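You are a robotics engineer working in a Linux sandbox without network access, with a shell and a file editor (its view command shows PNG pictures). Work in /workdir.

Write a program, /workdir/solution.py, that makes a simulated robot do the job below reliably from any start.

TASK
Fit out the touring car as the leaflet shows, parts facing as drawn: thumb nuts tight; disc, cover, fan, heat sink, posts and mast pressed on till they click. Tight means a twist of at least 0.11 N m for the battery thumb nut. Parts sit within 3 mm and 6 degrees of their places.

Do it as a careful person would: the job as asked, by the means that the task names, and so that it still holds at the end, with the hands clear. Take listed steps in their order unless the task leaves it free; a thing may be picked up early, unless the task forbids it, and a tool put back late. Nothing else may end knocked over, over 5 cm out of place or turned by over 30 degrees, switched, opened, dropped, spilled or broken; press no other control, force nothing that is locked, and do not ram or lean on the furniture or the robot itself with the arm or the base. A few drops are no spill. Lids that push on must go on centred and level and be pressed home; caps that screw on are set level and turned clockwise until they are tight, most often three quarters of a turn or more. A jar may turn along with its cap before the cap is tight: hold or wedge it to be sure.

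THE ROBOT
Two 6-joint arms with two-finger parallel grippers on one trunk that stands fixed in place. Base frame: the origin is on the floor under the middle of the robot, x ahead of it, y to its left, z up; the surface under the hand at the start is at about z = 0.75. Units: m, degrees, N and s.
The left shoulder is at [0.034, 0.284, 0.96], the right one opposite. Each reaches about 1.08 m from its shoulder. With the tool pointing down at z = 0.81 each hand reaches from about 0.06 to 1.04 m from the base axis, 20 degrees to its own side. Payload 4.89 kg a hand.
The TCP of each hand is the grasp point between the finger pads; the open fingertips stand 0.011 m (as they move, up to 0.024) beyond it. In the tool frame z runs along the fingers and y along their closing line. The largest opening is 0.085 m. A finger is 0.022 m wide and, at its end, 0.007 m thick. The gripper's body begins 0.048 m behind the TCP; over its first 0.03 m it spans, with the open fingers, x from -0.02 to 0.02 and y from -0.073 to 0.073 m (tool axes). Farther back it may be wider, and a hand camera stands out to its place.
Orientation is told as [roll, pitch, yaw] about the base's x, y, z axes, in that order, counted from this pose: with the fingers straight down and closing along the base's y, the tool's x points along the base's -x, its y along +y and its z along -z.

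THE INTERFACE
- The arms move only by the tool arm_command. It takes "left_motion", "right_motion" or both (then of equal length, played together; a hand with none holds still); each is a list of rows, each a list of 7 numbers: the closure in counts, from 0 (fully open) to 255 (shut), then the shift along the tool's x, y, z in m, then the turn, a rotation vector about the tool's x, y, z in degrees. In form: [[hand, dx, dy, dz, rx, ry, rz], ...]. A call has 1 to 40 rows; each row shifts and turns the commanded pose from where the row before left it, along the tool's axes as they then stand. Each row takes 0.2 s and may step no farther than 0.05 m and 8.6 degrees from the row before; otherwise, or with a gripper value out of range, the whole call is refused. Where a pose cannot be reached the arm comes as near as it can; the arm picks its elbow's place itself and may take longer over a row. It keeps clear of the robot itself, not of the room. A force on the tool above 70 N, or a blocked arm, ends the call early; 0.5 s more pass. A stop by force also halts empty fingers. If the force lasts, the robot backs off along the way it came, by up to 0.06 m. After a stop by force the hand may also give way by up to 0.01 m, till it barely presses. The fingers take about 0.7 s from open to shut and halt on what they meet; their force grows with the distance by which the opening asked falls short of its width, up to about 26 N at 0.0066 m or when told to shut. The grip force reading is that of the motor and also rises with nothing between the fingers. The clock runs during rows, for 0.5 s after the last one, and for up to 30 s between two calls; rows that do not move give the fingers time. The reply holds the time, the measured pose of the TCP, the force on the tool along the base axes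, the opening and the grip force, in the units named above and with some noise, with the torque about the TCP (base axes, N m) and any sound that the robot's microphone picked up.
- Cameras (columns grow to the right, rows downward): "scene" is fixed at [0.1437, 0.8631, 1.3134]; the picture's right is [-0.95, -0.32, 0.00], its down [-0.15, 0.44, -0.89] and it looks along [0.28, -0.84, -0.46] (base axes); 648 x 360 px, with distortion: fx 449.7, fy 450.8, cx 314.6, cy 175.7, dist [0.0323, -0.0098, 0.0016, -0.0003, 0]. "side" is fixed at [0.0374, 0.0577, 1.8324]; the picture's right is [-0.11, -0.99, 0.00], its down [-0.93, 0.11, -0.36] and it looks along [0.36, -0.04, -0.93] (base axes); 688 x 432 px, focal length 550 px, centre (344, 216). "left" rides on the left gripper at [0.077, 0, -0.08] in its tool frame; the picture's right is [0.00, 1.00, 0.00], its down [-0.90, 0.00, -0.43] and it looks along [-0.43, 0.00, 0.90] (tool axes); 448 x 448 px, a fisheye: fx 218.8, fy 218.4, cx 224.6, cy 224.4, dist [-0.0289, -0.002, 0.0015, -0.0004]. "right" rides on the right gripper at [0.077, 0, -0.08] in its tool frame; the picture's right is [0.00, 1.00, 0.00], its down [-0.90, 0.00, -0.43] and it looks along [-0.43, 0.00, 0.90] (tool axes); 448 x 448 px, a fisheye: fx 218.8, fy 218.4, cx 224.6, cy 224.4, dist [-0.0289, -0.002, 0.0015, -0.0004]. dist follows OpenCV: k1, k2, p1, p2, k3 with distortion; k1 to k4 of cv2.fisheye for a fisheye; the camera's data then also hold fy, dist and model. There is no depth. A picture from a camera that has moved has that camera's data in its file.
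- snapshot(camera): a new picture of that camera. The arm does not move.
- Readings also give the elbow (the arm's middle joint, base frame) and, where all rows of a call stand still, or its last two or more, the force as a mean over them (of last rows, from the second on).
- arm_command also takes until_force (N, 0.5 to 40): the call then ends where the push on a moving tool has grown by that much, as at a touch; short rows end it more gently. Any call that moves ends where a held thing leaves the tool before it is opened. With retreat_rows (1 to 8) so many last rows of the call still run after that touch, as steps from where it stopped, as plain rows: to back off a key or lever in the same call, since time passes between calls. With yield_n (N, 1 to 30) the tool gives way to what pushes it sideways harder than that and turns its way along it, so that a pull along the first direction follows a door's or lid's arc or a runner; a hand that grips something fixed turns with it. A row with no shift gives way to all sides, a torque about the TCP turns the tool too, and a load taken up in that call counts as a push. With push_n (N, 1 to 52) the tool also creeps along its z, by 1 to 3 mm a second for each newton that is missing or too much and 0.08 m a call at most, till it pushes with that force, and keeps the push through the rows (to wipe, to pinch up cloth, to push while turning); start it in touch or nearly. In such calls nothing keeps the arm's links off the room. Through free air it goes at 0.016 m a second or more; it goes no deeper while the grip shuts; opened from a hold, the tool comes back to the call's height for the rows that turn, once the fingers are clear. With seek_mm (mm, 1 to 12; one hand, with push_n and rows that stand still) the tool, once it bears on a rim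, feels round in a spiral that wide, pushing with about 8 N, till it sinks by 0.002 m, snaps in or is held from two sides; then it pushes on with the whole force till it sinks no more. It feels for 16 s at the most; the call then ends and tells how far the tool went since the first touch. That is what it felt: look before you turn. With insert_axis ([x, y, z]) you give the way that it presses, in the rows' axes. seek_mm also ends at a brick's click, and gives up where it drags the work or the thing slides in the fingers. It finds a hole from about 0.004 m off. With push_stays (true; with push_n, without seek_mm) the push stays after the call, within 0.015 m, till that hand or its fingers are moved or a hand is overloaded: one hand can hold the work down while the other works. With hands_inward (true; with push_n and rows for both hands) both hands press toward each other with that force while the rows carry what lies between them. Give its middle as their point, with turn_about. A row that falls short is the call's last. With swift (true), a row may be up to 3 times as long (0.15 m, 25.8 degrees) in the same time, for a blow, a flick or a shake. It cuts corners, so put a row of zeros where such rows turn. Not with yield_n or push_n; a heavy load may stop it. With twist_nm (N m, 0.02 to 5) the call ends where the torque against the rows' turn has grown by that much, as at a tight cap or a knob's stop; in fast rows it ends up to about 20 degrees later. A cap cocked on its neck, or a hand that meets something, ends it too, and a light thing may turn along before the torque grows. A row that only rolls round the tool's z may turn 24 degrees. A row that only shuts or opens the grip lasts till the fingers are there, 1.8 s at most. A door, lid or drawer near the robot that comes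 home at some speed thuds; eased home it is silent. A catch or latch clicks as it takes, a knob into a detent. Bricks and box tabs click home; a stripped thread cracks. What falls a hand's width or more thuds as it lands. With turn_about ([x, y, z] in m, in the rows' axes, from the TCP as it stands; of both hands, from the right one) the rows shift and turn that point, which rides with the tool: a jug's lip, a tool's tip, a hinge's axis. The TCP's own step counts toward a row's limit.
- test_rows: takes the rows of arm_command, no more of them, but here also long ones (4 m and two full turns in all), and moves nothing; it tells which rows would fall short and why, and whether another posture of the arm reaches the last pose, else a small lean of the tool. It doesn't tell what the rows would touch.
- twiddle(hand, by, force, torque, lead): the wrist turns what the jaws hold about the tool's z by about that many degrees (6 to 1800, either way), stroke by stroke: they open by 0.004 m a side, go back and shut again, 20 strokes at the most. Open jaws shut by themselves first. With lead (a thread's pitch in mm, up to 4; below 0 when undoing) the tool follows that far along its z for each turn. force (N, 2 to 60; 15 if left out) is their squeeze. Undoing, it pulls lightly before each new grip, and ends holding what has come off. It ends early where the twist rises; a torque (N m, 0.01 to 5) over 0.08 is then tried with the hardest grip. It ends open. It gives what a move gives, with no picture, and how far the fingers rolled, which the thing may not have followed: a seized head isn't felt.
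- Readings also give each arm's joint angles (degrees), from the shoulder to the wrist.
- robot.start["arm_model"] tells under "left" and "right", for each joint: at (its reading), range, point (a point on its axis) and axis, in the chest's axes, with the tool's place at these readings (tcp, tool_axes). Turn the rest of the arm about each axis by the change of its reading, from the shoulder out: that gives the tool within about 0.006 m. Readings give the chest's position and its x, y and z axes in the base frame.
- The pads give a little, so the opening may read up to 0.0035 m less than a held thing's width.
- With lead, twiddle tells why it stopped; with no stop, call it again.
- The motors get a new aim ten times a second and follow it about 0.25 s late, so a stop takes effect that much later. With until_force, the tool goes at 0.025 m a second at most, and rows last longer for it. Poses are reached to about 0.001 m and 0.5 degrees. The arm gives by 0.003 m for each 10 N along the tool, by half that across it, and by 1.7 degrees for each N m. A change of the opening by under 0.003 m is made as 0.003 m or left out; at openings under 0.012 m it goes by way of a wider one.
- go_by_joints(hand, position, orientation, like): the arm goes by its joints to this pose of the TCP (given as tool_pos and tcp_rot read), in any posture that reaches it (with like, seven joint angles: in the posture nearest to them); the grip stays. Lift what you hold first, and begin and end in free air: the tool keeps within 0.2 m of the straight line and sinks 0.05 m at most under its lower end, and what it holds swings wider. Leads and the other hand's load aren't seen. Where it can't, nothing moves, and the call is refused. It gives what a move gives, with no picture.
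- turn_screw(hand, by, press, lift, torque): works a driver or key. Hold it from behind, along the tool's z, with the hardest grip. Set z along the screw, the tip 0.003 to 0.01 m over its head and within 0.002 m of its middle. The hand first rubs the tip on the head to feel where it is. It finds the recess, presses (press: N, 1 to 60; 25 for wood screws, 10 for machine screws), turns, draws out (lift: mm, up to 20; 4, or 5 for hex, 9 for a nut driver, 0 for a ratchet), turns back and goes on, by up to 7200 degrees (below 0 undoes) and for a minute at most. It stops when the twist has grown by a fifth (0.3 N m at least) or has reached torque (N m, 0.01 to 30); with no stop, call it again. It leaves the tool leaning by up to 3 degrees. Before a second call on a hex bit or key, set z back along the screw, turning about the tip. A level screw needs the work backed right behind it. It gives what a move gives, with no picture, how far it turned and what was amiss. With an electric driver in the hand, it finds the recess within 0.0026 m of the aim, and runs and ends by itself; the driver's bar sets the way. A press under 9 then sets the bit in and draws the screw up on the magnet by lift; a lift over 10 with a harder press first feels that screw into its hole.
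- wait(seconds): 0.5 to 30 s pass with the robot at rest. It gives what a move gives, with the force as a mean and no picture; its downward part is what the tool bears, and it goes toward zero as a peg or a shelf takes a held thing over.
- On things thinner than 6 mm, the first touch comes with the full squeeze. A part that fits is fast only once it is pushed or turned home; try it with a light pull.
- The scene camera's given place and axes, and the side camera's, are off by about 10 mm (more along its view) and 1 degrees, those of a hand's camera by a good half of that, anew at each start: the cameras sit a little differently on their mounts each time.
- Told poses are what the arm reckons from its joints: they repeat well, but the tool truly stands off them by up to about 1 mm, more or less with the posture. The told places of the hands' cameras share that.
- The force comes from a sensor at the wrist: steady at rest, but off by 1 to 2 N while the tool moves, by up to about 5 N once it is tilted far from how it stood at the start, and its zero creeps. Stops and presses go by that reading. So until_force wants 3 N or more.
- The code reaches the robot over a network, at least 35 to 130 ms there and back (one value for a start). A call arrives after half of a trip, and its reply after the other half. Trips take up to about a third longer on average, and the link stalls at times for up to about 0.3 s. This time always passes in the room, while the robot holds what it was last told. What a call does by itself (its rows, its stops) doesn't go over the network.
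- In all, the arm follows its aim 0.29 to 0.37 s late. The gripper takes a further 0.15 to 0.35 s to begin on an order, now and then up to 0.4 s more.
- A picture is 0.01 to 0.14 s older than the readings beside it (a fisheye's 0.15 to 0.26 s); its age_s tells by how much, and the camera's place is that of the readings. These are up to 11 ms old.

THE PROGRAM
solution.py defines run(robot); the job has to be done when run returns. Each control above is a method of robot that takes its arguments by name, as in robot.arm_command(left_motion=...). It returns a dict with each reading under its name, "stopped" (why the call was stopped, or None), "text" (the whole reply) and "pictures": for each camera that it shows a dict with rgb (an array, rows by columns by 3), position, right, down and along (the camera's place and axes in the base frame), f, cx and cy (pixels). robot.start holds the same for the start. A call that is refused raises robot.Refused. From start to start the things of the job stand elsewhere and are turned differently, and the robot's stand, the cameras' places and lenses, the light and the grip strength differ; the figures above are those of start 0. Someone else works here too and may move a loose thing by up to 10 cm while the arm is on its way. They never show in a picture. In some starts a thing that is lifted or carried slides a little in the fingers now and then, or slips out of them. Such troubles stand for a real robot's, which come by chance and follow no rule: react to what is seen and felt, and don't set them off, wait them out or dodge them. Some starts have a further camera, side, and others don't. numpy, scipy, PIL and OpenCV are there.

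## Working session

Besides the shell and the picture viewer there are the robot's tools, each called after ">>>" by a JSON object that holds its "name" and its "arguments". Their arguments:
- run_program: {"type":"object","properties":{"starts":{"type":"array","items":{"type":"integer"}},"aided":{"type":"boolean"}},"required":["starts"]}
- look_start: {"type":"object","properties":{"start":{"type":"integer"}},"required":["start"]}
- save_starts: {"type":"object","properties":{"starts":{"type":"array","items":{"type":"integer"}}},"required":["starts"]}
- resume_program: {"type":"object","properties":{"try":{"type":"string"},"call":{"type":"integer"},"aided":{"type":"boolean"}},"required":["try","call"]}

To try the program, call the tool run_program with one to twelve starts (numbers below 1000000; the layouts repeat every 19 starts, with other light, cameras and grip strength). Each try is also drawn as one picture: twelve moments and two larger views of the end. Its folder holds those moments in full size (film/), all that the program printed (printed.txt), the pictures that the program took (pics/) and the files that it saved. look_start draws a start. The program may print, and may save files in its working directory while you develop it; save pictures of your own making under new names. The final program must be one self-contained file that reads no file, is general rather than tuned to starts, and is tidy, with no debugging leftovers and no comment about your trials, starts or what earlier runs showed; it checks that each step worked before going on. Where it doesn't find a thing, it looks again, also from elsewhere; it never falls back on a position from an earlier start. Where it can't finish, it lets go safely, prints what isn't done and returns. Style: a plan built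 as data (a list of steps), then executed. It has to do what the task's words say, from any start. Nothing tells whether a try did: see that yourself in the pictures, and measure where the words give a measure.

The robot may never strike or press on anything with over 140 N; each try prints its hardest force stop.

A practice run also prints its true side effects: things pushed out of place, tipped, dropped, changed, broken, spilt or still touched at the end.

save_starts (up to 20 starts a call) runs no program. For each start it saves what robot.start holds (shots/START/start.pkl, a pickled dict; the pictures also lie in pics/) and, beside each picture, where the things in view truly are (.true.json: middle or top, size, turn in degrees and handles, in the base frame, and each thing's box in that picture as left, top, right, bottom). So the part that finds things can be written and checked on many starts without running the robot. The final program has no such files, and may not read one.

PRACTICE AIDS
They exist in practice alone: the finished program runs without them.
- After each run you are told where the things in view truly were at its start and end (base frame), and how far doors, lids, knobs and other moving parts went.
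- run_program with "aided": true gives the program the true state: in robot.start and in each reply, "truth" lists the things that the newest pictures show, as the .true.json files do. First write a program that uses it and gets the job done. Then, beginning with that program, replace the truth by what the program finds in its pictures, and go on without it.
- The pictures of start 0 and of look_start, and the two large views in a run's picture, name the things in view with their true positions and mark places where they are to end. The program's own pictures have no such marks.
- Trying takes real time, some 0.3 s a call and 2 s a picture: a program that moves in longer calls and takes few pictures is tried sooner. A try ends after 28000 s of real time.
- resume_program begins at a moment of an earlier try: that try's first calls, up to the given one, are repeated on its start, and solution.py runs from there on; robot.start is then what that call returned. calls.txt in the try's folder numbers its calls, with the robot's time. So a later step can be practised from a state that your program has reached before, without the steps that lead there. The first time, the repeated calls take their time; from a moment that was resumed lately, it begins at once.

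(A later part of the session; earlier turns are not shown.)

>>> {"name": "run_program", "arguments": {"starts": [4000,4001,4002,4003,4004,4005,4006,4007,4008,4009]}}

```text
start 4000: the program ran to its end; ended at 1974 s after 997 calls; force stops 0; side effects: none; picture: runs/033_start4000/film.png
truly, at the start (base frame, m): car servo middle [0.841, 0.097, 0.77], turned -178.0 degrees; car receiver middle [0.785, -0.163, 0.774], turned 2.0 degrees; car speed controller middle [0.828, -0.016, 0.76], turned -65.0 degrees; car motor middle [0.569, -0.562, 0.768], turned -172.0 degrees; race battery middle [0.733, -0.463, 0.778], turned 103.0 degrees; battery strap middle [0.666, -0.302, 0.772], turned -3.0 degrees; foam bumper middle [0.492, -0.023, 0.775], turned 0.0 degrees; bumper plate middle [0.573, -0.108, 0.772], turned 83.0 degrees; lap transponder middle [0.456, -0.426, 0.756], turned -39.0 degrees; servo disc middle [0.657, 0.085, 0.77], turned 42.0 degrees; receiver cover middle [0.75, 0.179, 0.772], turned -22.0 degrees; cooling fan middle [0.473, 0.114, 0.762], turned -168.0 degrees; motor heat sink middle [0.466, -0.315, 0.758], turned 21.0 degrees; battery thumb nut middle [0.598, -0.355, 0.771], turned 125.0 degrees; battery thumb nut middle [0.512, -0.429, 0.771], turned -21.0 degrees; body shell post middle [0.577, 0.107, 0.773], turned -2.0 degrees
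truly, at the end (base frame, m): car servo middle [0.657, -0.053, 0.815], turned -90.0 degrees; car receiver middle [0.657, -0.105, 0.803], turned 90.0 degrees; car speed controller middle [0.657, -0.151, 0.805], turned -90.0 degrees; car motor middle [0.666, -0.198, 0.813], turned -89.0 degrees; race battery middle [0.726, -0.125, 0.807], turned -90.0 degrees; battery strap middle [0.726, -0.126, 0.826], turned 90.0 degrees; foam bumper middle [0.693, 0.067, 0.804], turned -90.0 degrees; bumper plate middle [0.692, 0.058, 0.819], turned 90.0 degrees; lap transponder middle [0.728, -0.04, 0.801], turned -90.0 degrees; servo disc middle [0.657, -0.043, 0.836], turned 50.0 degrees; receiver cover middle [0.657, -0.104, 0.809], turned -90.0 degrees; cooling fan middle [0.657, -0.151, 0.819], turned 180.0 degrees; motor heat sink middle [0.661, -0.198, 0.83], turned 90.0 degrees; battery thumb nut middle [0.726, -0.065, 0.829], turned 89.0 degrees; battery thumb nut middle [0.726, -0.185, 0.829], turned -61.0 degrees; body shell post middle [0.722, 0.059, 0.839], turned 87.0 degrees
seated: the motor at x = -73, y = 32 mm on the car
seated: the speed controller at x = -25, y = 36 mm on the car
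seated: the receiver at x = 21, y = 36 mm on the car
seated: the servo at x = 72, y = 36 mm on the car
clicked on: the heat sink at x = -73, y = 32 mm on the car
clicked on: the fan at x = -25, y = 36 mm on the car
clicked on: the cover at x = 21, y = 36 mm on the car
clicked on: the disc at x = 81.8, y = 36 mm on the car
seated: the foam bumper at x = 191.6, y = 0 mm on the car
seated: the transponder at x = 85, y = -36 mm on the car
seated: the battery at x = 0, y = -33 mm on the car
seated: the bumper plate at x = 184, y = 0 mm on the car
seated: the strap at x = 0, y = -33 mm on the car
tight: the thumb nut at x = 60, y = -33 mm on the car
tight: the thumb nut at x = -60, y = -33 mm on the car
clicked on: the mast at x = -87, y = -49 mm on the car
clicked on: the post at x = 184, y = 30 mm on the car
clicked on: the post at x = 184, y = -30 mm on the car
clicked on: the post at x = -150, y = 28 mm on the car
clicked on: the post at x = -150, y = -28 mm on the car
all parts are fitted

start 4001: the program ran to its end; ended at 4642 s after 2899 calls; force stops 0; side effects: none; picture: runs/033_start4001/film.png
truly, at the start (base frame, m): car servo middle [0.671, 0.2, 0.77], turned 78.0 degrees; car receiver middle [0.321, 0.363, 0.758], turned -20.0 degrees; car speed controller middle [0.662, 0.128, 0.769], turned -91.0 degrees; car motor middle [0.635, -0.36, 0.768], turned 55.0 degrees; race battery middle [0.489, -0.276, 0.778], turned -91.0 degrees; battery strap middle [0.359, -0.199, 0.772], turned -87.0 degrees; foam bumper middle [0.381, 0.24, 0.775], turned 88.0 degrees; bumper plate middle [0.429, 0.082, 0.772], turned -56.0 degrees; lap transponder middle [0.399, -0.297, 0.772], turned -4.0 degrees; servo disc middle [0.424, 0.153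, 0.77], turned 55.0 degrees; receiver cover middle [0.661, 0.307, 0.767], turned 69.0 degrees; cooling fan middle [0.688, 0.385, 0.755], turned 137.0 degrees; motor heat sink middle [0.324, -0.077, 0.766], turned 37.0 degrees; battery thumb nut middle [0.468, -0.127, 0.771], turned -115.0 degrees; battery thumb nut middle [0.31, 0.011, 0.755], turned -88.0 degrees; body shell post middle [0.457, 0.313, 0.773], turned 18.0 degrees
truly, at the end (base frame, m): car servo middle [0.671, 0.2, 0.77], turned 78.0 degrees; car receiver middle [0.507, 0.096, 0.803], turned -90.0 degrees; car speed controller middle [0.507, 0.05, 0.805], turned -90.0 degrees; car motor middle [0.516, 0.002, 0.813], turned -90.0 degrees; race battery middle [0.576, 0.075, 0.807], turned -90.0 degrees; battery strap middle [0.577, 0.075, 0.826], turned -90.0 degrees; foam bumper middle [0.544, 0.267, 0.804], turned -90.0 degrees; bumper plate middle [0.544, 0.259, 0.819], turned -90.0 degrees; lap transponder middle [0.579, 0.159, 0.801], turned 90.0 degrees; servo disc middle [0.424, 0.153, 0.77], turned 55.0 degrees; receiver cover middle [0.507, 0.096, 0.809], turned 90.0 degrees; cooling fan middle [0.507, 0.05, 0.819], turned 90.0 degrees; motor heat sink middle [0.511, 0.002, 0.83], turned 90.0 degrees; battery thumb nut middle [0.576, 0.135, 0.829], turned -168.0 degrees; battery thumb nut middle [0.576, 0.015, 0.829], turned -70.0 degrees; body shell post middle [0.513, 0.259, 0.839], turned -165.0 degrees
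seated: the motor at x = -73, y = 32 mm on the car
seated: the speed controller at x = -25, y = 36 mm on the car
seated: the receiver at x = 21, y = 36 mm on the car
servo: it is nowhere to be seen
servo: it is nowhere to be seen
servo: it is nowhere to be seen
servo: it is nowhere to be seen
servo: it is nowhere to be seen
servo: it cannot be made out
servo: it cannot be made out
clicked on: the heat sink at x = -73, y = 32 mm on the car
clicked on: the fan at x = -25, y = 36 mm on the car
clicked on: the cover at x = 21, y = 36 mm on the car
seated: the foam bumper at x = 191.6, y = 0 mm on the car
seated: the transponder at x = 85, y = -36 mm on the car
seated: the battery at x = 0, y = -33 mm on the car
seated: the bumper plate at x = 184, y = 0 mm on the car
seated: the strap at x = 0, y = -33 mm on the car
tight: the thumb nut at x = 60, y = -33 mm on the car
tight: the thumb nut at x = -60, y = -33 mm on the car
clicked on: the mast at x = -87, y = -49 mm on the car
clicked on: the post at x = 184, y = 30 mm on the car
clicked on: the post at x = 184, y = -30 mm on the car
post: it did not click on
clicked on: the post at x = -150, y = 28 mm on the car
clicked on: the post at x = -150, y = -28 mm on the car
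servo: it is nowhere to be seen
servo: it cannot be made out
servo: it is nowhere to be seen
servo: it cannot be made out
servo: it cannot be made out
servo: it is nowhere to be seen
servo: it is nowhere to be seen
not done: the servo at x = 72, y = 36 mm on the car
not done: the disc at x = 81.8, y = 36 mm on the car

start 4002: the program ran to its end; ended at 2330 s after 1245 calls; force stops 0; side effects: none; picture: runs/033_start4002/film.png
truly, at the start (base frame, m): car servo middle [0.441, 0.228, 0.76], turned 65.0 degrees; car receiver middle [0.839, 0.051, 0.758], turned -79.0 degrees; car speed controller middle [0.77, 0.153, 0.776], turned -4.0 degrees; car motor middle [0.868, -0.29, 0.768], turned 164.0 degrees; race battery middle [0.719, -0.513, 0.772], turned 52.0 degrees; battery strap middle [0.511, -0.238, 0.772], turned -109.0 degrees; foam bumper middle [0.529, 0.051, 0.775], turned -53.0 degrees; bumper plate middle [0.464, -0.074, 0.756], turned 4.0 degrees; lap transponder middle [0.445, -0.262, 0.756], turned 60.0 degrees; servo disc middle [0.856, 0.179, 0.754], turned -65.0 degrees; receiver cover middle [0.775, 0.252, 0.772], turned -86.0 degrees; cooling fan middle [0.478, 0.156, 0.762], turned -97.0 degrees; motor heat sink middle [0.795, -0.389, 0.774], turned 57.0 degrees; battery thumb nut middle [0.638, -0.235, 0.771], turned 83.0 degrees; battery thumb nut middle [0.79, -0.28, 0.773], turned 152.0 degrees; body shell post middle [0.588, 0.235, 0.773], turned -104.0 degrees
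truly, at the end (base frame, m): car servo middle [0.657, -0.003, 0.815], turned -90.0 degrees; car receiver middle [0.657, -0.054, 0.803], turned -90.0 degrees; car speed controller middle [0.657, -0.1, 0.805], turned -90.0 degrees; car motor middle [0.666, -0.148, 0.813], turned -90.0 degrees; race battery middle [0.726, -0.075, 0.807], turned -90.0 degrees; battery strap middle [0.726, -0.076, 0.826], turned -90.0 degrees; foam bumper middle [0.693, 0.116, 0.804], turned -90.0 degrees; bumper plate middle [0.693, 0.109, 0.819], turned 90.0 degrees; lap transponder middle [0.729, 0.01, 0.801], turned 90.0 degrees; servo disc middle [0.657, 0.007, 0.836], turned -80.0 degrees; receiver cover middle [0.657, -0.054, 0.809], turned -90.0 degrees; cooling fan middle [0.657, -0.1, 0.819], turned -90.0 degrees; motor heat sink middle [0.661, -0.148, 0.83], turned 90.0 degrees; battery thumb nut middle [0.726, -0.015, 0.829], turned 56.0 degrees; battery thumb nut middle [0.726, -0.135, 0.829], turned -77.0 degrees; body shell post middle [0.721, -0.225, 0.865], turned -136.0 degrees
seated: the motor at x = -73, y = 32 mm on the car
speed controller: the left arm did not arrive: stopped in row 5 (left hand): the held thing left the tool; the commanded pose is now the measured one
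speed controller: it did not go in
seated: the speed controller at x = -25, y = 36 mm on the car
seated: the receiver at x = 21, y = 36 mm on the car
seated: the servo at x = 72, y = 36 mm on the car
clicked on: the heat sink at x = -73, y = 32 mm on the car
clicked on: the fan at x = -25, y = 36 mm on the car
clicked on: the cover at x = 21, y = 36 mm on the car
clicked on: the disc at x = 81.8, y = 36 mm on the car
seated: the foam bumper at x = 191.6, y = 0 mm on the car
seated: the transponder at x = 85, y = -36 mm on the car
seated: the battery at x = 0, y = -33 mm on the car
seated: the bumper plate at x = 184, y = 0 mm on the car
strap: it did not go in
seated: the strap at x = 0, y = -33 mm on the car
tight: the thumb nut at x = 60, y = -33 mm on the car
tight: the thumb nut at x = -60, y = -33 mm on the car
clicked on: the mast at x = -87, y = -49 mm on the car
clicked on: the post at x = 184, y = 30 mm on the car
clicked on: the post at x = 184, y = -30 mm on the car
clicked on: the post at x = -150, y = 28 mm on the car
clicked on: the post at x = -150, y = -28 mm on the car
all parts are fitted

start 4003: the program ran to its end; ended at 1789 s after 927 calls; force stops 0; side effects: none; picture: runs/033_start4003/film.png
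truly, at the start (base frame, m): car servo middle [0.463, 0.331, 0.77], turned 40.0 degrees; car receiver middle [0.818, 0.216, 0.758], turned -85.0 degrees; car speed controller middle [0.744, 0.333, 0.776], turned -20.0 degrees; car motor middle [0.655, -0.269, 0.784], turned 173.0 degrees; race battery middle [0.818, -0.331, 0.774], turned -69.0 degrees; battery strap middle [0.509, -0.104, 0.772], turned -122.0 degrees; foam bumper middle [0.54, 0.2, 0.775], turned -65.0 degrees; bumper plate middle [0.547, 0.024, 0.772], turned 116.0 degrees; lap transponder middle [0.79, -0.187, 0.772], turned 38.0 degrees; servo disc middle [0.68, 0.418, 0.77], turned -29.0 degrees; receiver cover middle [0.829, 0.319, 0.756], turned -113.0 degrees; cooling fan middle [0.627, 0.305, 0.771], turned -77.0 degrees; motor heat sink middle [0.67, -0.365, 0.758], turned -120.0 degrees; battery thumb nut middle [0.588, -0.125, 0.771], turned -93.0 degrees; battery thumb nut middle [0.534, -0.359, 0.755], turned -150.0 degrees; body shell post middle [0.569, 0.307, 0.773], turned 26.0 degrees
truly, at the end (base frame, m): car servo middle [0.657, 0.147, 0.815], turned -90.0 degrees; car receiver middle [0.657, 0.096, 0.803], turned -90.0 degrees; car speed controller middle [0.658, 0.05, 0.805], turned -90.0 degrees; car motor middle [0.666, 0.003, 0.813], turned -90.0 degrees; race battery middle [0.726, 0.075, 0.807], turned -90.0 degrees; battery strap middle [0.726, 0.075, 0.826], turned -90.0 degrees; foam bumper middle [0.694, 0.267, 0.804], turned -90.0 degrees; bumper plate middle [0.694, 0.259, 0.819], turned 90.0 degrees; lap transponder middle [0.73, 0.16, 0.801], turned 89.0 degrees; servo disc middle [0.657, 0.157, 0.836], turned -30.0 degrees; receiver cover middle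 [0.657, 0.096, 0.809], turned -90.0 degrees; cooling fan middle [0.658, 0.05, 0.819], turned -89.0 degrees; motor heat sink middle [0.661, 0.002, 0.83], turned -90.0 degrees; battery thumb nut middle [0.727, 0.135, 0.829], turned -179.0 degrees; battery thumb nut middle [0.726, 0.015, 0.829], turned 169.0 degrees; body shell post middle [0.664, 0.259, 0.839], turned 88.0 degrees
seated: the motor at x = -73, y = 32 mm on the car
seated: the speed controller at x = -25, y = 36 mm on the car
receiver: the left arm did not arrive: stopped in row 15 (left hand): the held thing left the tool; the commanded pose is now the measured one
seated: the receiver at x = 21, y = 36 mm on the car
seated: the servo at x = 72, y = 36 mm on the car
clicked on: the heat sink at x = -73, y = 32 mm on the car
clicked on: the fan at x = -25, y = 36 mm on the car
clicked on: the cover at x = 21, y = 36 mm on the car
clicked on: the disc at x = 81.8, y = 36 mm on the car
seated: the foam bumper at x = 191.6, y = 0 mm on the car
seated: the transponder at x = 85, y = -36 mm on the car
seated: the battery at x = 0, y = -33 mm on the car
seated: the bumper plate at x = 184, y = 0 mm on the car
seated: the strap at x = 0, y = -33 mm on the car
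tight: the thumb nut at x = 60, y = -33 mm on the car
tight: the thumb nut at x = -60, y = -33 mm on the car
clicked on: the mast at x = -87, y = -49 mm on the car
clicked on: the post at x = 184, y = 30 mm on the car
clicked on: the post at x = 184, y = -30 mm on the car
clicked on: the post at x = -150, y = 28 mm on the car
clicked on: the post at x = -150, y = -28 mm on the car
all parts are fitted

start 4004: the program ran to its end; ended at 2270 s after 1147 calls; force stops 0; side effects: none; picture: runs/033_start4004/film.png
truly, at the start (base frame, m): car servo middle [0.549, 0.301, 0.786], turned -156.0 degrees; car receiver middle [0.622, 0.01, 0.774], turned -90.0 degrees; car speed controller middle [0.316, 0.317, 0.76], turned -145.0 degrees; car motor middle [0.717, -0.335, 0.768], turned 119.0 degrees; race battery middle [0.347, -0.401, 0.778], turned 132.0 degrees; battery strap middle [0.351, -0.215, 0.772], turned -139.0 degrees; foam bumper middle [0.329, 0.084, 0.769], turned 5.0 degrees; bumper plate middle [0.346, -0.042, 0.772], turned 139.0 degrees; lap transponder middle [0.528, -0.44, 0.756], turned 111.0 degrees; servo disc middle [0.674, 0.054, 0.754], turned 84.0 degrees; receiver cover middle [0.444, 0.159, 0.772], turned -35.0 degrees; cooling fan middle [0.681, 0.294, 0.755], turned 172.0 degrees; motor heat sink middle [0.468, -0.471, 0.758], turned -54.0 degrees; battery thumb nut middle [0.45, -0.231, 0.771], turned 54.0 degrees; battery thumb nut middle [0.579, -0.452, 0.755], turned -46.0 degrees; body shell post middle [0.42, 0.24, 0.789], turned -90.0 degrees
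truly, at the end (base frame, m): car servo middle [0.507, 0.047, 0.815], turned -90.0 degrees; car receiver middle [0.507, -0.004, 0.803], turned -90.0 degrees; car speed controller middle [0.508, -0.05, 0.805], turned 90.0 degrees; car motor middle [0.517, -0.098, 0.813], turned -90.0 degrees; race battery middle [0.577, -0.025, 0.807], turned -90.0 degrees; battery strap middle [0.577, -0.025, 0.826], turned -90.0 degrees; foam bumper middle [0.544, 0.168, 0.804], turned -90.0 degrees; bumper plate middle [0.544, 0.159, 0.819], turned 90.0 degrees; lap transponder middle [0.579, 0.06, 0.801], turned 90.0 degrees; servo disc middle [0.507, 0.057, 0.836], turned -49.0 degrees; receiver cover middle [0.508, -0.004, 0.809], turned -90.0 degrees; cooling fan middle [0.508, -0.05, 0.819], turned 90.0 degrees; motor heat sink middle [0.511, -0.098, 0.83], turned -90.0 degrees; battery thumb nut middle [0.577, 0.035, 0.829], turned 89.0 degrees; battery thumb nut middle [0.576, -0.085, 0.829], turned -32.0 degrees; body shell post middle [0.571, -0.175, 0.865], turned -45.0 degrees
seated: the motor at x = -73, y = 32 mm on the car
seated: the speed controller at x = -25, y = 36 mm on the car
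seated: the receiver at x = 21, y = 36 mm on the car
seated: the servo at x = 72, y = 36 mm on the car
clicked on: the heat sink at x = -73, y = 32 mm on the car
clicked on: the fan at x = -25, y = 36 mm on the car
clicked on: the cover at x = 21, y = 36 mm on the car
clicked on: the disc at x = 81.8, y = 36 mm on the car
seated: the foam bumper at x = 191.6, y = 0 mm on the car
seated: the transponder at x = 85, y = -36 mm on the car
seated: the battery at x = 0, y = -33 mm on the car
seated: the bumper plate at x = 184, y = 0 mm on the car
seated: the strap at x = 0, y = -33 mm on the car
tight: the thumb nut at x = 60, y = -33 mm on the car
tight: the thumb nut at x = -60, y = -33 mm on the car
clicked on: the mast at x = -87, y = -49 mm on the car
clicked on: the post at x = 184, y = 30 mm on the car
clicked on: the post at x = 184, y = -30 mm on the car
post: the fingers did not close on it
post: the fingers did not close on it
clicked on: the post at x = -150, y = 28 mm on the car
clicked on: the post at x = -150, y = -28 mm on the car
all parts are fitted

start 4005: the program ran to its end; ended at 1947 s after 983 calls; force stops 0; side effects: none; picture: runs/033_start4005/film.png
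truly, at the start (base frame, m): car servo middle [0.788, 0.093, 0.77], turned 18.0 degrees; car receiver middle [0.73, 0.191, 0.774], turned 120.0 degrees; car speed controller middle [0.543, -0.05, 0.776], turned 109.0 degrees; car motor middle [0.846, -0.302, 0.768], turned 169.0 degrees; race battery middle [0.444, -0.377, 0.778], turned 180.0 degrees; battery strap middle [0.443, -0.184, 0.772], turned 57.0 degrees; foam bumper middle [0.434, 0.109, 0.774], turned -61.0 degrees; bumper plate middle [0.647, 0.21, 0.772], turned -167.0 degrees; lap transponder middle [0.657, -0.211, 0.772], turned -89.0 degrees; servo disc middle [0.727, 0.288, 0.77], turned 121.0 degrees; receiver cover middle [0.645, 0.32, 0.772], turned -90.0 degrees; cooling fan middle [0.784, 0.291, 0.755], turned 168.0 degrees; motor heat sink middle [0.613, -0.306, 0.774], turned -166.0 degrees; battery thumb nut middle [0.577, -0.223, 0.771], turned 92.0 degrees; battery thumb nut middle [0.746, -0.172, 0.771], turned 29.0 degrees; body shell post middle [0.529, 0.212, 0.773], turned 116.0 degrees
truly, at the end (base frame, m): car servo middle [0.607, 0.046, 0.815], turned -90.0 degrees; car receiver middle [0.607, -0.005, 0.803], turned 90.0 degrees; car speed controller middle [0.607, -0.051, 0.805], turned 90.0 degrees; car motor middle [0.616, -0.098, 0.813], turned -90.0 degrees; race battery middle [0.676, -0.025, 0.807], turned -90.0 degrees; battery strap middle [0.676, -0.026, 0.826], turned 90.0 degrees; foam bumper middle [0.642, 0.167, 0.804], turned -90.0 degrees; bumper plate middle [0.642, 0.159, 0.819], turned -90.0 degrees; lap transponder middle [0.679, 0.059, 0.801], turned -90.0 degrees; servo disc middle [0.607, 0.056, 0.836], turned 87.0 degrees; receiver cover middle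 [0.607, -0.005, 0.809], turned -90.0 degrees; cooling fan middle [0.607, -0.051, 0.819], turned 180.0 degrees; motor heat sink middle [0.611, -0.099, 0.83], turned -90.0 degrees; battery thumb nut middle [0.676, -0.085, 0.829], turned 59.0 degrees; battery thumb nut middle [0.676, 0.035, 0.829], turned 14.0 degrees; body shell post middle [0.612, 0.158, 0.839], turned 80.0 degrees
seated: the motor at x = -73, y = 32 mm on the car
seated: the speed controller at x = -25, y = 36 mm on the car
seated: the receiver at x = 21, y = 36 mm on the car
seated: the servo at x = 72, y = 36 mm on the car
clicked on: the heat sink at x = -73, y = 32 mm on the car
clicked on: the fan at x = -25, y = 36 mm on the car
clicked on: the cover at x = 21, y = 36 mm on the car
clicked on: the disc at x = 81.8, y = 36 mm on the car
seated: the foam bumper at x = 191.6, y = 0 mm on the car
transponder: the right arm did not arrive: stopped in row 5 (right hand): the held thing left the tool; the commanded pose is now the measured one
seated: the transponder at x = 85, y = -36 mm on the car
seated: the battery at x = 0, y = -33 mm on the car
seated: the bumper plate at x = 184, y = 0 mm on the car
seated: the strap at x = 0, y = -33 mm on the car
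tight: the thumb nut at x = 60, y = -33 mm on the car
tight: the thumb nut at x = -60, y = -33 mm on the car
clicked on: the mast at x = -87, y = -49 mm on the car
clicked on: the post at x = 184, y = 30 mm on the car
clicked on: the post at x = 184, y = -30 mm on the car
clicked on: the post at x = -150, y = 28 mm on the car
clicked on: the post at x = -150, y = -28 mm on the car
all parts are fitted

start 4006: the program ran to its end; ended at 1945 s after 1004 calls; force stops 0; side effects: none; picture: runs/033_start4006/film.png
truly, at the start (base frame, m): car servo middle [0.737, 0.4, 0.786], turned -139.0 degrees; car receiver middle [0.769, 0.292, 0.758], turned -160.0 degrees; car speed controller middle [0.407, 0.079, 0.766], turned -107.0 degrees; car motor middle [0.805, -0.224, 0.768], turned -1.0 degrees; race battery middle [0.6, -0.373, 0.771], turned 113.0 degrees; battery strap middle [0.486, -0.071, 0.772], turned 56.0 degrees; foam bumper middle [0.513, 0.21, 0.775], turned -56.0 degrees; bumper plate middle [0.763, -0.043, 0.756], turned 179.0 degrees; lap transponder middle [0.662, -0.129, 0.772], turned 14.0 degrees; servo disc middle [0.796, 0.355, 0.754], turned -7.0 degrees; receiver cover middle [0.722, 0.238, 0.772], turned 177.0 degrees; cooling fan middle [0.73, 0.125, 0.771], turned 170.0 degrees; motor heat sink middle [0.468, -0.24, 0.774], turned 89.0 degrees; battery thumb nut middle [0.582, -0.09, 0.771], turned 1.0 degrees; battery thumb nut middle [0.716, -0.362, 0.755], turned -31.0 degrees; body shell post middle [0.522, 0.359, 0.774], turned 66.0 degrees
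truly, at the end (base frame, m): car servo middle [0.606, 0.146, 0.815], turned -90.0 degrees; car receiver middle [0.607, 0.096, 0.803], turned -90.0 degrees; car speed controller middle [0.607, 0.05, 0.805], turned 91.0 degrees; car motor middle [0.616, 0.002, 0.813], turned -90.0 degrees; race battery middle [0.676, 0.075, 0.807], turned -90.0 degrees; battery strap middle [0.676, 0.075, 0.826], turned 90.0 degrees; foam bumper middle [0.642, 0.267, 0.804], turned -90.0 degrees; bumper plate middle [0.643, 0.259, 0.819], turned 90.0 degrees; lap transponder middle [0.679, 0.16, 0.801], turned 90.0 degrees; servo disc middle [0.606, 0.156, 0.836], turned -16.0 degrees; receiver cover middle [0.607, 0.096, 0.809], turned -89.0 degrees; cooling fan middle [0.607, 0.05, 0.819], turned -90.0 degrees; motor heat sink middle [0.611, 0.002, 0.83], turned 90.0 degrees; battery thumb nut middle [0.676, 0.135, 0.829], turned -40.0 degrees; battery thumb nut middle [0.676, 0.015, 0.829], turned -41.0 degrees; body shell post middle [0.672, 0.259, 0.839], turned 6.0 degrees
seated: the motor at x = -73, y = 32 mm on the car
seated: the speed controller at x = -25, y = 36 mm on the car
seated: the receiver at x = 21, y = 36 mm on the car
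seated: the servo at x = 72, y = 36 mm on the car
clicked on: the heat sink at x = -73, y = 32 mm on the car
clicked on: the fan at x = -25, y = 36 mm on the car
clicked on: the cover at x = 21, y = 36 mm on the car
clicked on: the disc at x = 81.8, y = 36 mm on the car
seated: the foam bumper at x = 191.6, y = 0 mm on the car
seated: the transponder at x = 85, y = -36 mm on the car
seated: the battery at x = 0, y = -33 mm on the car
seated: the bumper plate at x = 184, y = 0 mm on the car
seated: the strap at x = 0, y = -33 mm on the car
tight: the thumb nut at x = 60, y = -33 mm on the car
tight: the thumb nut at x = -60, y = -33 mm on the car
clicked on: the mast at x = -87, y = -49 mm on the car
clicked on: the post at x = 184, y = 30 mm on the car
clicked on: the post at x = 184, y = -30 mm on the car
clicked on: the post at x = -150, y = 28 mm on the car
clicked on: the post at x = -150, y = -28 mm on the car
all parts are fitted

start 4007: the program ran to its end; ended at 2530 s after 1192 calls; force stops 0; side effects: none; picture: runs/033_start4007/film.png
truly, at the start (base frame, m): car servo middle [0.828, 0.407, 0.76], turned -2.0 degrees; car receiver middle [0.825, 0.248, 0.758], turned -61.0 degrees; car speed controller middle [0.461, 0.169, 0.76], turned 143.0 degrees; car motor middle [0.694, -0.372, 0.768], turned 78.0 degrees; race battery middle [0.596, -0.372, 0.771], turned 98.0 degrees; battery strap middle [0.66, -0.211, 0.772], turned 105.0 degrees; foam bumper middle [0.534, 0.252, 0.775], turned 178.0 degrees; bumper plate middle [0.53, 0.024, 0.772], turned 171.0 degrees; lap transponder middle [0.532, -0.094, 0.772], turned 7.0 degrees; servo disc middle [0.495, 0.387, 0.77], turned -66.0 degrees; receiver cover middle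 [0.766, 0.255, 0.772], turned 1.0 degrees; cooling fan middle [0.603, 0.115, 0.771], turned -53.0 degrees; motor heat sink middle [0.518, -0.268, 0.774], turned 44.0 degrees; battery thumb nut middle [0.599, -0.114, 0.771], turned 51.0 degrees; battery thumb nut middle [0.484, -0.167, 0.757], turned -91.0 degrees; body shell post middle [0.614, 0.385, 0.773], turned -12.0 degrees
truly, at the end (base frame, m): car servo middle [0.656, 0.147, 0.815], turned -90.0 degrees; car receiver middle [0.657, 0.096, 0.803], turned -90.0 degrees; car speed controller middle [0.657, 0.05, 0.805], turned 90.0 degrees; car motor middle [0.666, 0.002, 0.813], turned -90.0 degrees; race battery middle [0.726, 0.076, 0.807], turned -90.0 degrees; battery strap middle [0.726, 0.075, 0.826], turned 90.0 degrees; foam bumper middle [0.692, 0.267, 0.804], turned -90.0 degrees; bumper plate middle [0.692, 0.259, 0.819], turned 90.0 degrees; lap transponder middle [0.729, 0.16, 0.801], turned 90.0 degrees; servo disc middle [0.656, 0.157, 0.836], turned -72.0 degrees; receiver cover middle [0.657, 0.096, 0.809], turned -90.0 degrees; cooling fan middle [0.657, 0.05, 0.819], turned 0.0 degrees; motor heat sink middle [0.661, 0.002, 0.83], turned 90.0 degrees; battery thumb nut middle [0.726, 0.135, 0.829], turned 96.0 degrees; battery thumb nut middle [0.726, 0.015, 0.829], turned -93.0 degrees; body shell post middle [0.662, 0.259, 0.839], turned 144.0 degrees
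seated: the motor at x = -73, y = 32 mm on the car
seated: the speed controller at x = -25, y = 36 mm on the car
seated: the receiver at x = 21, y = 36 mm on the car
seated: the servo at x = 72, y = 36 mm on the car
clicked on: the heat sink at x = -73, y = 32 mm on the car
clicked on: the fan at x = -25, y = 36 mm on the car
cover: the fingers did not close on it
clicked on: the cover at x = 21, y = 36 mm on the car
clicked on: the disc at x = 81.8, y = 36 mm on the car
seated: the foam bumper at x = 191.6, y = 0 mm on the car
seated: the transponder at x = 85, y = -36 mm on the car
seated: the battery at x = 0, y = -33 mm on the car
seated: the bumper plate at x = 184, y = 0 mm on the car
seated: the strap at x = 0, y = -33 mm on the car
tight: the thumb nut at x = 60, y = -33 mm on the car
tight: the thumb nut at x = -60, y = -33 mm on the car
clicked on: the mast at x = -87, y = -49 mm on the car
clicked on: the post at x = 184, y = 30 mm on the car
clicked on: the post at x = 184, y = -30 mm on the car
clicked on: the post at x = -150, y = 28 mm on the car
clicked on: the post at x = -150, y = -28 mm on the car
all parts are fitted

start 4008: the program ran to its end; ended at 2080 s after 1120 calls; force stops 0; side effects: none; picture: runs/033_start4008/film.png
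truly, at the start (base frame, m): car servo middle [0.734, 0.004, 0.76], turned 65.0 degrees; car receiver middle [0.59, 0.286, 0.774], turned -94.0 degrees; car speed controller middle [0.44, 0.103, 0.776], turned 159.0 degrees; car motor middle [0.588, -0.17, 0.784], turned 147.0 degrees; race battery middle [0.395, -0.168, 0.778], turned 169.0 degrees; battery strap middle [0.397, -0.052, 0.772], turned -107.0 degrees; foam bumper middle [0.364, 0.226, 0.759], turned -6.0 degrees; bumper plate middle [0.367, 0.096, 0.756], turned -160.0 degrees; lap transponder middle [0.685, -0.354, 0.756], turned -38.0 degrees; servo disc middle [0.705, 0.414, 0.76], turned 92.0 degrees; receiver cover middle [0.457, 0.263, 0.772], turned -68.0 degrees; cooling fan middle [0.43, 0.188, 0.771], turned -170.0 degrees; motor heat sink middle [0.614, -0.258, 0.774], turned 24.0 degrees; battery thumb nut middle [0.474, -0.146, 0.771], turned -46.0 degrees; battery thumb nut middle [0.713, -0.171, 0.755], turned 7.0 degrees; body shell post middle [0.47, 0.34, 0.789], turned -90.0 degrees
truly, at the end (base frame, m): car servo middle [0.556, 0.147, 0.815], turned -90.0 degrees; car receiver middle [0.556, 0.096, 0.803], turned -90.0 degrees; car speed controller middle [0.557, 0.05, 0.805], turned 90.0 degrees; car motor middle [0.566, 0.002, 0.813], turned -89.0 degrees; race battery middle [0.626, 0.075, 0.807], turned -90.0 degrees; battery strap middle [0.625, 0.075, 0.826], turned -90.0 degrees; foam bumper middle [0.592, 0.267, 0.804], turned -90.0 degrees; bumper plate middle [0.592, 0.259, 0.819], turned 90.0 degrees; lap transponder middle [0.629, 0.16, 0.801], turned -90.0 degrees; servo disc middle [0.556, 0.157, 0.836], turned 145.0 degrees; receiver cover middle [0.557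, 0.096, 0.809], turned -90.0 degrees; cooling fan middle [0.557, 0.05, 0.819], turned 90.0 degrees; motor heat sink middle [0.561, 0.002, 0.83], turned 90.0 degrees; battery thumb nut middle [0.626, 0.135, 0.829], turned 3.0 degrees; battery thumb nut middle [0.626, 0.015, 0.829], turned -6.0 degrees; body shell post middle [0.562, 0.259, 0.839], turned -101.0 degrees
seated: the motor at x = -73, y = 32 mm on the car
seated: the speed controller at x = -25, y = 36 mm on the car
seated: the receiver at x = 21, y = 36 mm on the car
seated: the servo at x = 72, y = 36 mm on the car
clicked on: the heat sink at x = -73, y = 32 mm on the car
clicked on: the fan at x = -25, y = 36 mm on the car
clicked on: the cover at x = 21, y = 36 mm on the car
disc: it did not come free
clicked on: the disc at x = 81.8, y = 36 mm on the car
seated: the foam bumper at x = 191.6, y = 0 mm on the car
seated: the transponder at x = 85, y = -36 mm on the car
seated: the battery at x = 0, y = -33 mm on the car
seated: the bumper plate at x = 184, y = 0 mm on the car
seated: the strap at x = 0, y = -33 mm on the car
tight: the thumb nut at x = 60, y = -33 mm on the car
tight: the thumb nut at x = -60, y = -33 mm on the car
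clicked on: the mast at x = -87, y = -49 mm on the car
clicked on: the post at x = 184, y = 30 mm on the car
clicked on: the post at x = 184, y = -30 mm on the car
clicked on: the post at x = -150, y = 28 mm on the car
clicked on: the post at x = -150, y = -28 mm on the car
all parts are fitted

start 4009: the program ran to its end; ended at 2017 s after 975 calls; force stops 0; side effects: none; picture: runs/033_start4009/film.png
truly, at the start (base frame, m): car servo middle [0.689, 0.243, 0.77], turned -32.0 degrees; car receiver middle [0.327, 0.227, 0.767], turned -120.0 degrees; car speed controller middle [0.476, 0.236, 0.776], turned 165.0 degrees; car motor middle [0.356, -0.334, 0.784], turned 85.0 degrees; race battery middle [0.307, -0.175, 0.77], turned 81.0 degrees; battery strap middle [0.383, -0.1, 0.772], turned -90.0 degrees; foam bumper middle [0.644, 0.063, 0.775], turned 176.0 degrees; bumper plate middle [0.37, 0.078, 0.772], turned 65.0 degrees; lap transponder middle [0.386, -0.204, 0.772], turned 82.0 degrees; servo disc middle [0.495, 0.366, 0.77], turned -45.0 degrees; receiver cover middle [0.64, 0.322, 0.772], turned 32.0 degrees; cooling fan middle [0.634, 0.21, 0.771], turned 129.0 degrees; motor heat sink middle [0.68, -0.313, 0.758], turned 4.0 degrees; battery thumb nut middle [0.428, -0.17, 0.771], turned -119.0 degrees; battery thumb nut middle [0.558, -0.216, 0.771], turned -80.0 degrees; body shell post middle [0.449, 0.379, 0.773], turned -12.0 degrees
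truly, at the end (base frame, m): car servo middle [0.507, 0.097, 0.815], turned -90.0 degrees; car receiver middle [0.507, 0.046, 0.803], turned -90.0 degrees; car speed controller middle [0.507, -0.001, 0.805], turned 90.0 degrees; car motor middle [0.516, -0.048, 0.813], turned -90.0 degrees; race battery middle [0.576, 0.025, 0.807], turned -90.0 degrees; battery strap middle [0.576, 0.025, 0.826], turned -90.0 degrees; foam bumper middle [0.543, 0.217, 0.804], turned -90.0 degrees; bumper plate middle [0.543, 0.209, 0.819], turned 90.0 degrees; lap transponder middle [0.579, 0.11, 0.801], turned 90.0 degrees; servo disc middle [0.507, 0.107, 0.836], turned -57.0 degrees; receiver cover middle [0.507, 0.046, 0.809], turned 90.0 degrees; cooling fan middle [0.507, -0.001, 0.819], turned 180.0 degrees; motor heat sink middle [0.511, -0.048, 0.83], turned 90.0 degrees; battery thumb nut middle [0.576, 0.085, 0.829], turned -151.0 degrees; battery thumb nut middle [0.576, -0.035, 0.829], turned -92.0 degrees; body shell post middle [0.449, 0.379, 0.773], turned -12.0 degrees
seated: the motor at x = -73, y = 32 mm on the car
seated: the speed controller at x = -25, y = 36 mm on the car
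seated: the receiver at x = 21, y = 36 mm on the car
seated: the servo at x = 72, y = 36 mm on the car
clicked on: the heat sink at x = -73, y = 32 mm on the car
clicked on: the fan at x = -25, y = 36 mm on the car
clicked on: the cover at x = 21, y = 36 mm on the car
clicked on: the disc at x = 81.8, y = 36 mm on the car
foam bumper: the fingers met something on their way to it
foam bumper: the fingers met something on their way to it
seated: the foam bumper at x = 191.6, y = 0 mm on the car
seated: the transponder at x = 85, y = -36 mm on the car
seated: the battery at x = 0, y = -33 mm on the car
seated: the bumper plate at x = 184, y = 0 mm on the car
seated: the strap at x = 0, y = -33 mm on the car
tight: the thumb nut at x = 60, y = -33 mm on the car
tight: the thumb nut at x = -60, y = -33 mm on the car
clicked on: the mast at x = -87, y = -49 mm on the car
clicked on: the post at x = 184, y = 30 mm on the car
clicked on: the post at x = 184, y = -30 mm on the car
clicked on: the post at x = -150, y = 28 mm on the car
post: there is no free way
post: there is no free way
post: there is no free way
post: there is no free way
post: there is no free way
post: there is no free way
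post: there is no free way
post: there is no free way
post: there is no free way
post: there is no free way
post: there is no free way
post: there is no free way
post: there is no free way
post: there is no free way
not done: the post at x = -150, y = -28 mm on the car
```

```bash
cd /workdir
tail -42 runs/033_start4009/calls.txt | awk '{printf "%s:%s:%s ", $1,$2,$4}'; echo; ls runs/033_start4009/ runs/033_start4009/film; ls runs/033_start4009/pics | tail -6; sed -n 1,234p src/50_planning.py
```

```text
934:1732.0:snapshot 935:1732.1:test_rows 936:1736.6:arm_command 937:1736.7:snapshot 938:1736.7:test_rows 939:1739.4:arm_command 940:1739.5:snapshot 941:1742.9:test_rows 942:1742.9:test_rows 943:1743.0:test_rows 944:1743.1:test_rows 945:1743.2:test_rows 946:1743.2:test_rows 947:1745.4:arm_command 948:1745.4:test_rows 949:1745.5:test_rows 950:1751.2:arm_command 951:1754.3:arm_command 952:1756.1:arm_command 953:1761.8:arm_command 954:1762.0:test_rows 955:1767.9:arm_command 956:1770.2:arm_command 957:1772.0:arm_command 958:1775.9:arm_command 959:1777.6:arm_command 960:1780.3:arm_command 961:1782.6:arm_command 962:1800.2:arm_command 963:1817.1:arm_command 964:1833.0:arm_command 965:1850.5:arm_command 966:1866.5:arm_command 967:1882.8:arm_command 968:1900.5:arm_command 969:1918.0:arm_command 970:1934.5:arm_command 971:1950.6:arm_command 972:1967.0:arm_command 973:1984.1:arm_command 974:1999.9:arm_command 975:2016.7:arm_command 
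runs/033_start4009/:
calls.txt
film
film.png
pics
printed.txt
solution.py

runs/033_start4009/film:
00_0s.png
01_46s.png
02_98s.png
03_168s.png
04_276s.png
05_431s.png
06_668s.png
07_878s.png
08_1084s.png
09_1357s.png
10_1686s.png
11_2017s.png
972_left.json
972_left.png
996_left.json
996_left.png
999_left.json
999_left.png
# ---------------------------------------------------------------------------------------------
# Keeping clear: the scene as points, routes and viewpoints
# ---------------------------------------------------------------------------------------------

# From and to which distance round the hand's goal the scene is sampled, and how finely.
CLOUD_LEVELS = (0, 48, 1.5), (48, 115, 4.0), (115, 330, 10.0)
# How far a route may rise, and how far it may draw in towards the shoulder.
DETOURS = sorted(product(range(0, 280, 20), (0, 70, 150)), key=sum)
ARM_RADIUS = 68.0


@dataclass(eq=False)
class Part:
    """One part, where and how plainly it was last seen, and the finds, grips and lifts that came to nothing."""
    kind: Kind
    pose: np.ndarray = None
    plain: bool = False
    fitted: bool = False
    mirages: list = field(default_factory=list)
    bad_grips: list = field(default_factory=list)
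    snags: list = field(default_factory=list)

    @property
    def place(self):
        return self.pose[:3, 3]


@dataclass
class Scene:
    parts: list
    leaflet: np.ndarray = None

    def things(self, without=None):
        """Everything that stands on the bench, as solids with their poses."""
        fixed = [(CAR, SAME), (FIXTURES, SAME), (BIN, SAME), (LEAFLET, self.leaflet)]
        loose = [(part.kind.solid, part.pose) for part in self.parts if part is not without]
        return [(solid, pose) for solid, pose in fixed + loose if pose is not None]

    def cloud(self, centre, without=None, levels=CLOUD_LEVELS):
        """Points on the bench and its things, the sparser the farther they are from a centre."""
        (x0, x1), (y0, y1) = BOARD
        points = [moved(pose, solid.cloud) for solid, pose in self.things(without)] + [WALL.cloud]
        points += [np.linspace((*a, 0), (*b, 0), 600) for a, b in
                   (((x0, y0), (x1, y0)), ((x0, y1), (x1, y1)), ((x0, y0), (x0, y1)), ((x1, y0), (x1, y1)))]
        points, chosen = np.vstack(points), []
        for near, far, step in levels:
            steps = np.arange(-far, far, step)
            floor = centre + np.stack(np.meshgrid(steps, steps, [0]), -1).reshape(-1, 3)
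            floor[:, 2] = ground(floor)
            ring = np.vstack([points, floor])
            distance = length(ring - centre)
            ring = ring[(distance >= near) & (distance < far)]
            chosen.append(ring[np.unique(np.floor(ring / step) @ (1, 2e3, 4e6), return_index=True)[1]])
        return np.vstack(chosen).astype(np.float32)

    def tops(self, without=None):
        """A floor that has the broad tops of the things as well, for points that are not far below them."""
        heights = np.full((700, 500), TABLE_TOP, np.float32)

        def cells(points):
            return tuple(np.int32(points[..., i] / 2 + size / 2).clip(0, size - 1)
                         for i, size in enumerate(heights.shape))

        for solid, pose in self.things(without):
            if solid not in (BIN, LEAFLET):
                points = moved(pose, solid.cloud)
                np.maximum.at(heights, cells(points), points[:, 2])
        heights = cv2.erode(cv2.dilate(heights, np.ones((2, 2))), np.ones((4, 4)))

        def floor(points):
            top = heights[cells(points)]
            return np.maximum(np.where(points[..., 2] > top - 15, top, TABLE_TOP), ground(points))

        return floor


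def headroom(tool, cloud, blocks, margin):
    """How far the hand can advance from a pose before it comes within a margin of a cloud."""
    x, y, z = moved(inverse(tool).astype(np.float32), cloud).T
    y, least = np.abs(y), np.inf
    near = (np.abs(x) < 115) & (y < 90)
    x, y, z = x[near], y[near], z[near]
    for x0, x1, y0, y1, front, extra in blocks.tolist():
        room = margin + extra
        inside = (x > x0 - room) & (x < x1 + room) & (y > y0 - room) & (y < y1 + room)
        least = min(least, z[inside].min(initial=np.inf) - front - min(margin, 1 + margin ** 2 / 12) - extra)
    return least


def gap(solid, pose, cloud):
    """How far a solid stays from a cloud, up to 10 mm; below zero if it reaches into it."""
    near = cloud[length(cloud - pose[:3, 3]) < solid.radius + 10]
    return solid.clearance(moved(inverse(pose), near)).min(initial=10)


def lean_of(tool):
    """The tilt that takes a hand from pointing straight down to this pose, as a rotation vector."""
    axis = np.cross(-Z, tool[:3, 2])
    return unit(axis) * np.degrees(np.arctan2(length(axis), -tool[2, 2]))


def spin_of(tool):
    return signed_angle(-X, (turn(lean_of(tool), -1) @ tool)[:3, 0], Z)


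def hand_pose(place, spin, lean=(0, 0, 0)):
    return placed(turn(lean) @ turn(Z, spin) @ HAND_DOWN, place)


def raised(pose, height):
    return shift(z=height) @ pose


def sweep(start, end, spin):
    """Poses from one to another, close together, the hand spinning by so many degrees."""
    leans, first = np.array([lean_of(start), lean_of(end)]), spin_of(start)
    count = max(length(end[:3, 3] - start[:3, 3]) / 22, np.hypot(spin, length(leans[1] - leans[0])) / 8, 1)
    return [hand_pose(start[:3, 3] + share * (end - start)[:3, 3], first + share * spin,
                      leans[0] + share * (leans[1] - leans[0]))
            for share in np.linspace(0, 1, int(np.ceil(count)) + 1)[1:]]


class Planner:
    """Finds poses and ways for one arm that keep it off the scene, the wall and the other arm."""

    def __init__(self, scene, arm, other):
        self.scene, self.arm, self.other, self.barred = scene, arm, other, []

    def joints(self, tool, beside=None, slack=7):
        """The joint angles for a pose in which the arm's links are free, or None."""
        posture = self.arm.posture(tool, slack)
        if posture is None:
            return None
        angles, (elbow, forearm, wrist) = posture
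        links = np.vstack([np.linspace(elbow, forearm, 5), (forearm + wrist) / 2, wrist])
        gaps = [links[:, 0] - WALL_X, links[:, 2] - 40, BIN.clearance(links),
                TRUNK.clearance(moved(inverse(self.arm.base), links))]
        if self.scene.leaflet is not None:
            gaps.append(LEAFLET.clearance(moved(inverse(self.scene.leaflet), links)))
        if beside is not None:
            gaps.append(length(np.vstack([links, tool[:3, 3]])[:, None] - beside) - ARM_RADIUS)
        return angles if min(map(np.min, gaps)) > ARM_RADIUS else None

    def other_links(self):
        tool = self.other.tool
        elbow, forearm, wrist = self.other.posture(tool, slack=-4)[1]
        return np.vstack([np.linspace(elbow, forearm, 5), np.linspace(wrist, tool[:3, 3], 4),
                          (tool @ self.other.mount)[:3, 3]])

    def route(self, goal, opening=None, load=None, before=()):
        """The lowest free way to a pose, after another way. A load is a part with the hand's pose in its frame."""
        start, opening = before[-1] if before else self.arm.tool, self.arm.opening if opening is None else opening
        blocks = hand_blocks(opening, opening)
        middle = (start[:3, 3] + goal[:3, 3]) / 2
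        reach = length(goal[:3, 3] - middle) + 330
        cloud = self.scene.cloud(middle, load and load[0], [(0, reach, 7.0)])
        beside, last = self.other_links(), self.joints(goal, slack=4)
        first = self.joints(start, slack=4) if before else self.arm.angles
        if first is None or last is None:
            raise Trouble("the pose is out of reach")
        expected = (last - first) @ (self.arm.linkage.axes[:, 2] * (1, 0, 0, 0, 0, 1))
        spin = wrapped(spin_of(goal) - spin_of(start), expected)

        def is_clear(pose, margin):
            return (self.joints(pose, beside, 4) is not None and headroom(pose, cloud, blocks, margin) >= 0
                    and (not load or gap(load[0].kind.solid, pose @ inverse(load[1]), cloud) >= margin))

        def free(way, margin):
            aways = [min(length(pose[:3, 3] - end[:3, 3]) for end in (start, goal)) for pose in way]
            return all(away <= 3 or is_clear(pose, min(margin, away / 3)) for pose, away in zip(way, aways))

        def above(end, height, inward):
            back = (self.arm.shoulder - end[:3, 3]) * (1, 1, 0)
            return shift(*inward * (length(back) > 560) * unit(back) + max(height - end[2, 3], 0) * Z) @ end

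        def ways():
            direct = sweep(start, goal, spin)
            if free(direct, 10):
                yield direct
            for margin, (rise, inward) in product((10, 1), DETOURS):
                up, over = (above(end, min(start[2, 3], goal[2, 3]) + rise, inward) for end in (start, goal))
                legs = sweep(start, up, 0), sweep(up, over, spin), sweep(over, goal, 0)
                if free(legs[2], margin) and free(legs[0], margin) and free(legs[1], 10):
                    yield sum(legs if margin > 1 else [leg + leg[-1:] * 2 for leg in legs], [])

        for way in islice(ways(), 0, 16, 3):
            if self.arm.can_follow([*before, *way]):
                return way
        raise Trouble("there is no free way")

    def approach(self, goal, opening, standoff):
        """A free way to a pose from which the hand can advance straight to a goal."""
        for more in (0, 30, 70, 120):
            with suppress(Trouble):
                way = self.route(goal @ shift(z=-standoff - more), opening)
                if self.arm.can_follow(way + [goal]):
                    return way
        raise Trouble("there is no free way")

    def way_out(self, part, grip, step=4.0):
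        """The way to lift a gripped part by. It goes aside where the part or the hand would brush something."""
        solid, pose, blocks = part.kind.solid, grip.take @ inverse(grip.hold), hand_blocks(grip.width, grip.width)
        cloud = self.scene.cloud(pose[:3, 3], part)
        near = cloud[cloud[:, 2] > moved(pose, solid.corners)[:, 2].min() + 1]
        near = near[length((near - pose[:3, 3])[:, :2]) < solid.radius + 85]
        before, room = solid.clearance(moved(inverse(pose), near)) - 0.5, headroom(grip.take, cloud, blocks, 0.3)

        def rub(offset):
            """How much nearer than a safe gap things come to the part, and tenfold how far they reach into it."""
            close = length(near - offset - pose[:3, 3]) < solid.radius + 5
            after = solid.clearance(moved(inverse(pose), near[close] - offset))
            hand = min(min(room, 0) - 0.5 - headroom(shift(*offset) @ grip.take, cloud, blocks, 0.3), 5)
            return ((np.minimum(before[close], 5) - after).max(initial=0)
                    + 10 * (np.minimum(before[close], -0.5) - after).max(initial=max(hand, 0))
                    + 10 * sum(length(pose[:3, 3] + offset - snag) < 10 for snag in part.snags))

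        queue, done = [(0, 0, [(0, 0, 0)])], set()
        while True:
            _, cost, cells = heappop(queue)
            offset = step * np.array(cells[-1])
            if cells[-1] in done or length(offset[:2]) > 80:
                continue
            if offset[2] > 90 or offset[2] > 44 and gap(solid, shift(*offset) @ pose, cloud) > 8:
                return [shift(*step * np.array(cell)) @ grip.take for cell in cells]
            done.add(cells[-1])
            cost, (x, y, z) = cost + rub(offset), cells[-1]
            for move in product((-1, 0, 1), (-1, 0, 1), (0, 1)):
                total, cell = cost + length(np.array(move)), (x + move[0], y + move[1], z + move[2])
                heappush(queue, (total - 2 * cell[2], total, cells + [cell]))

    def effort(self, tool, angles):
        """What it takes to get to a pose with these joint angles, in about seconds."""
        return np.abs(angles - self.arm.angles).max() / 40 + length(tool[:3, 3] - self.arm.tool[:3, 3]) / 400
```

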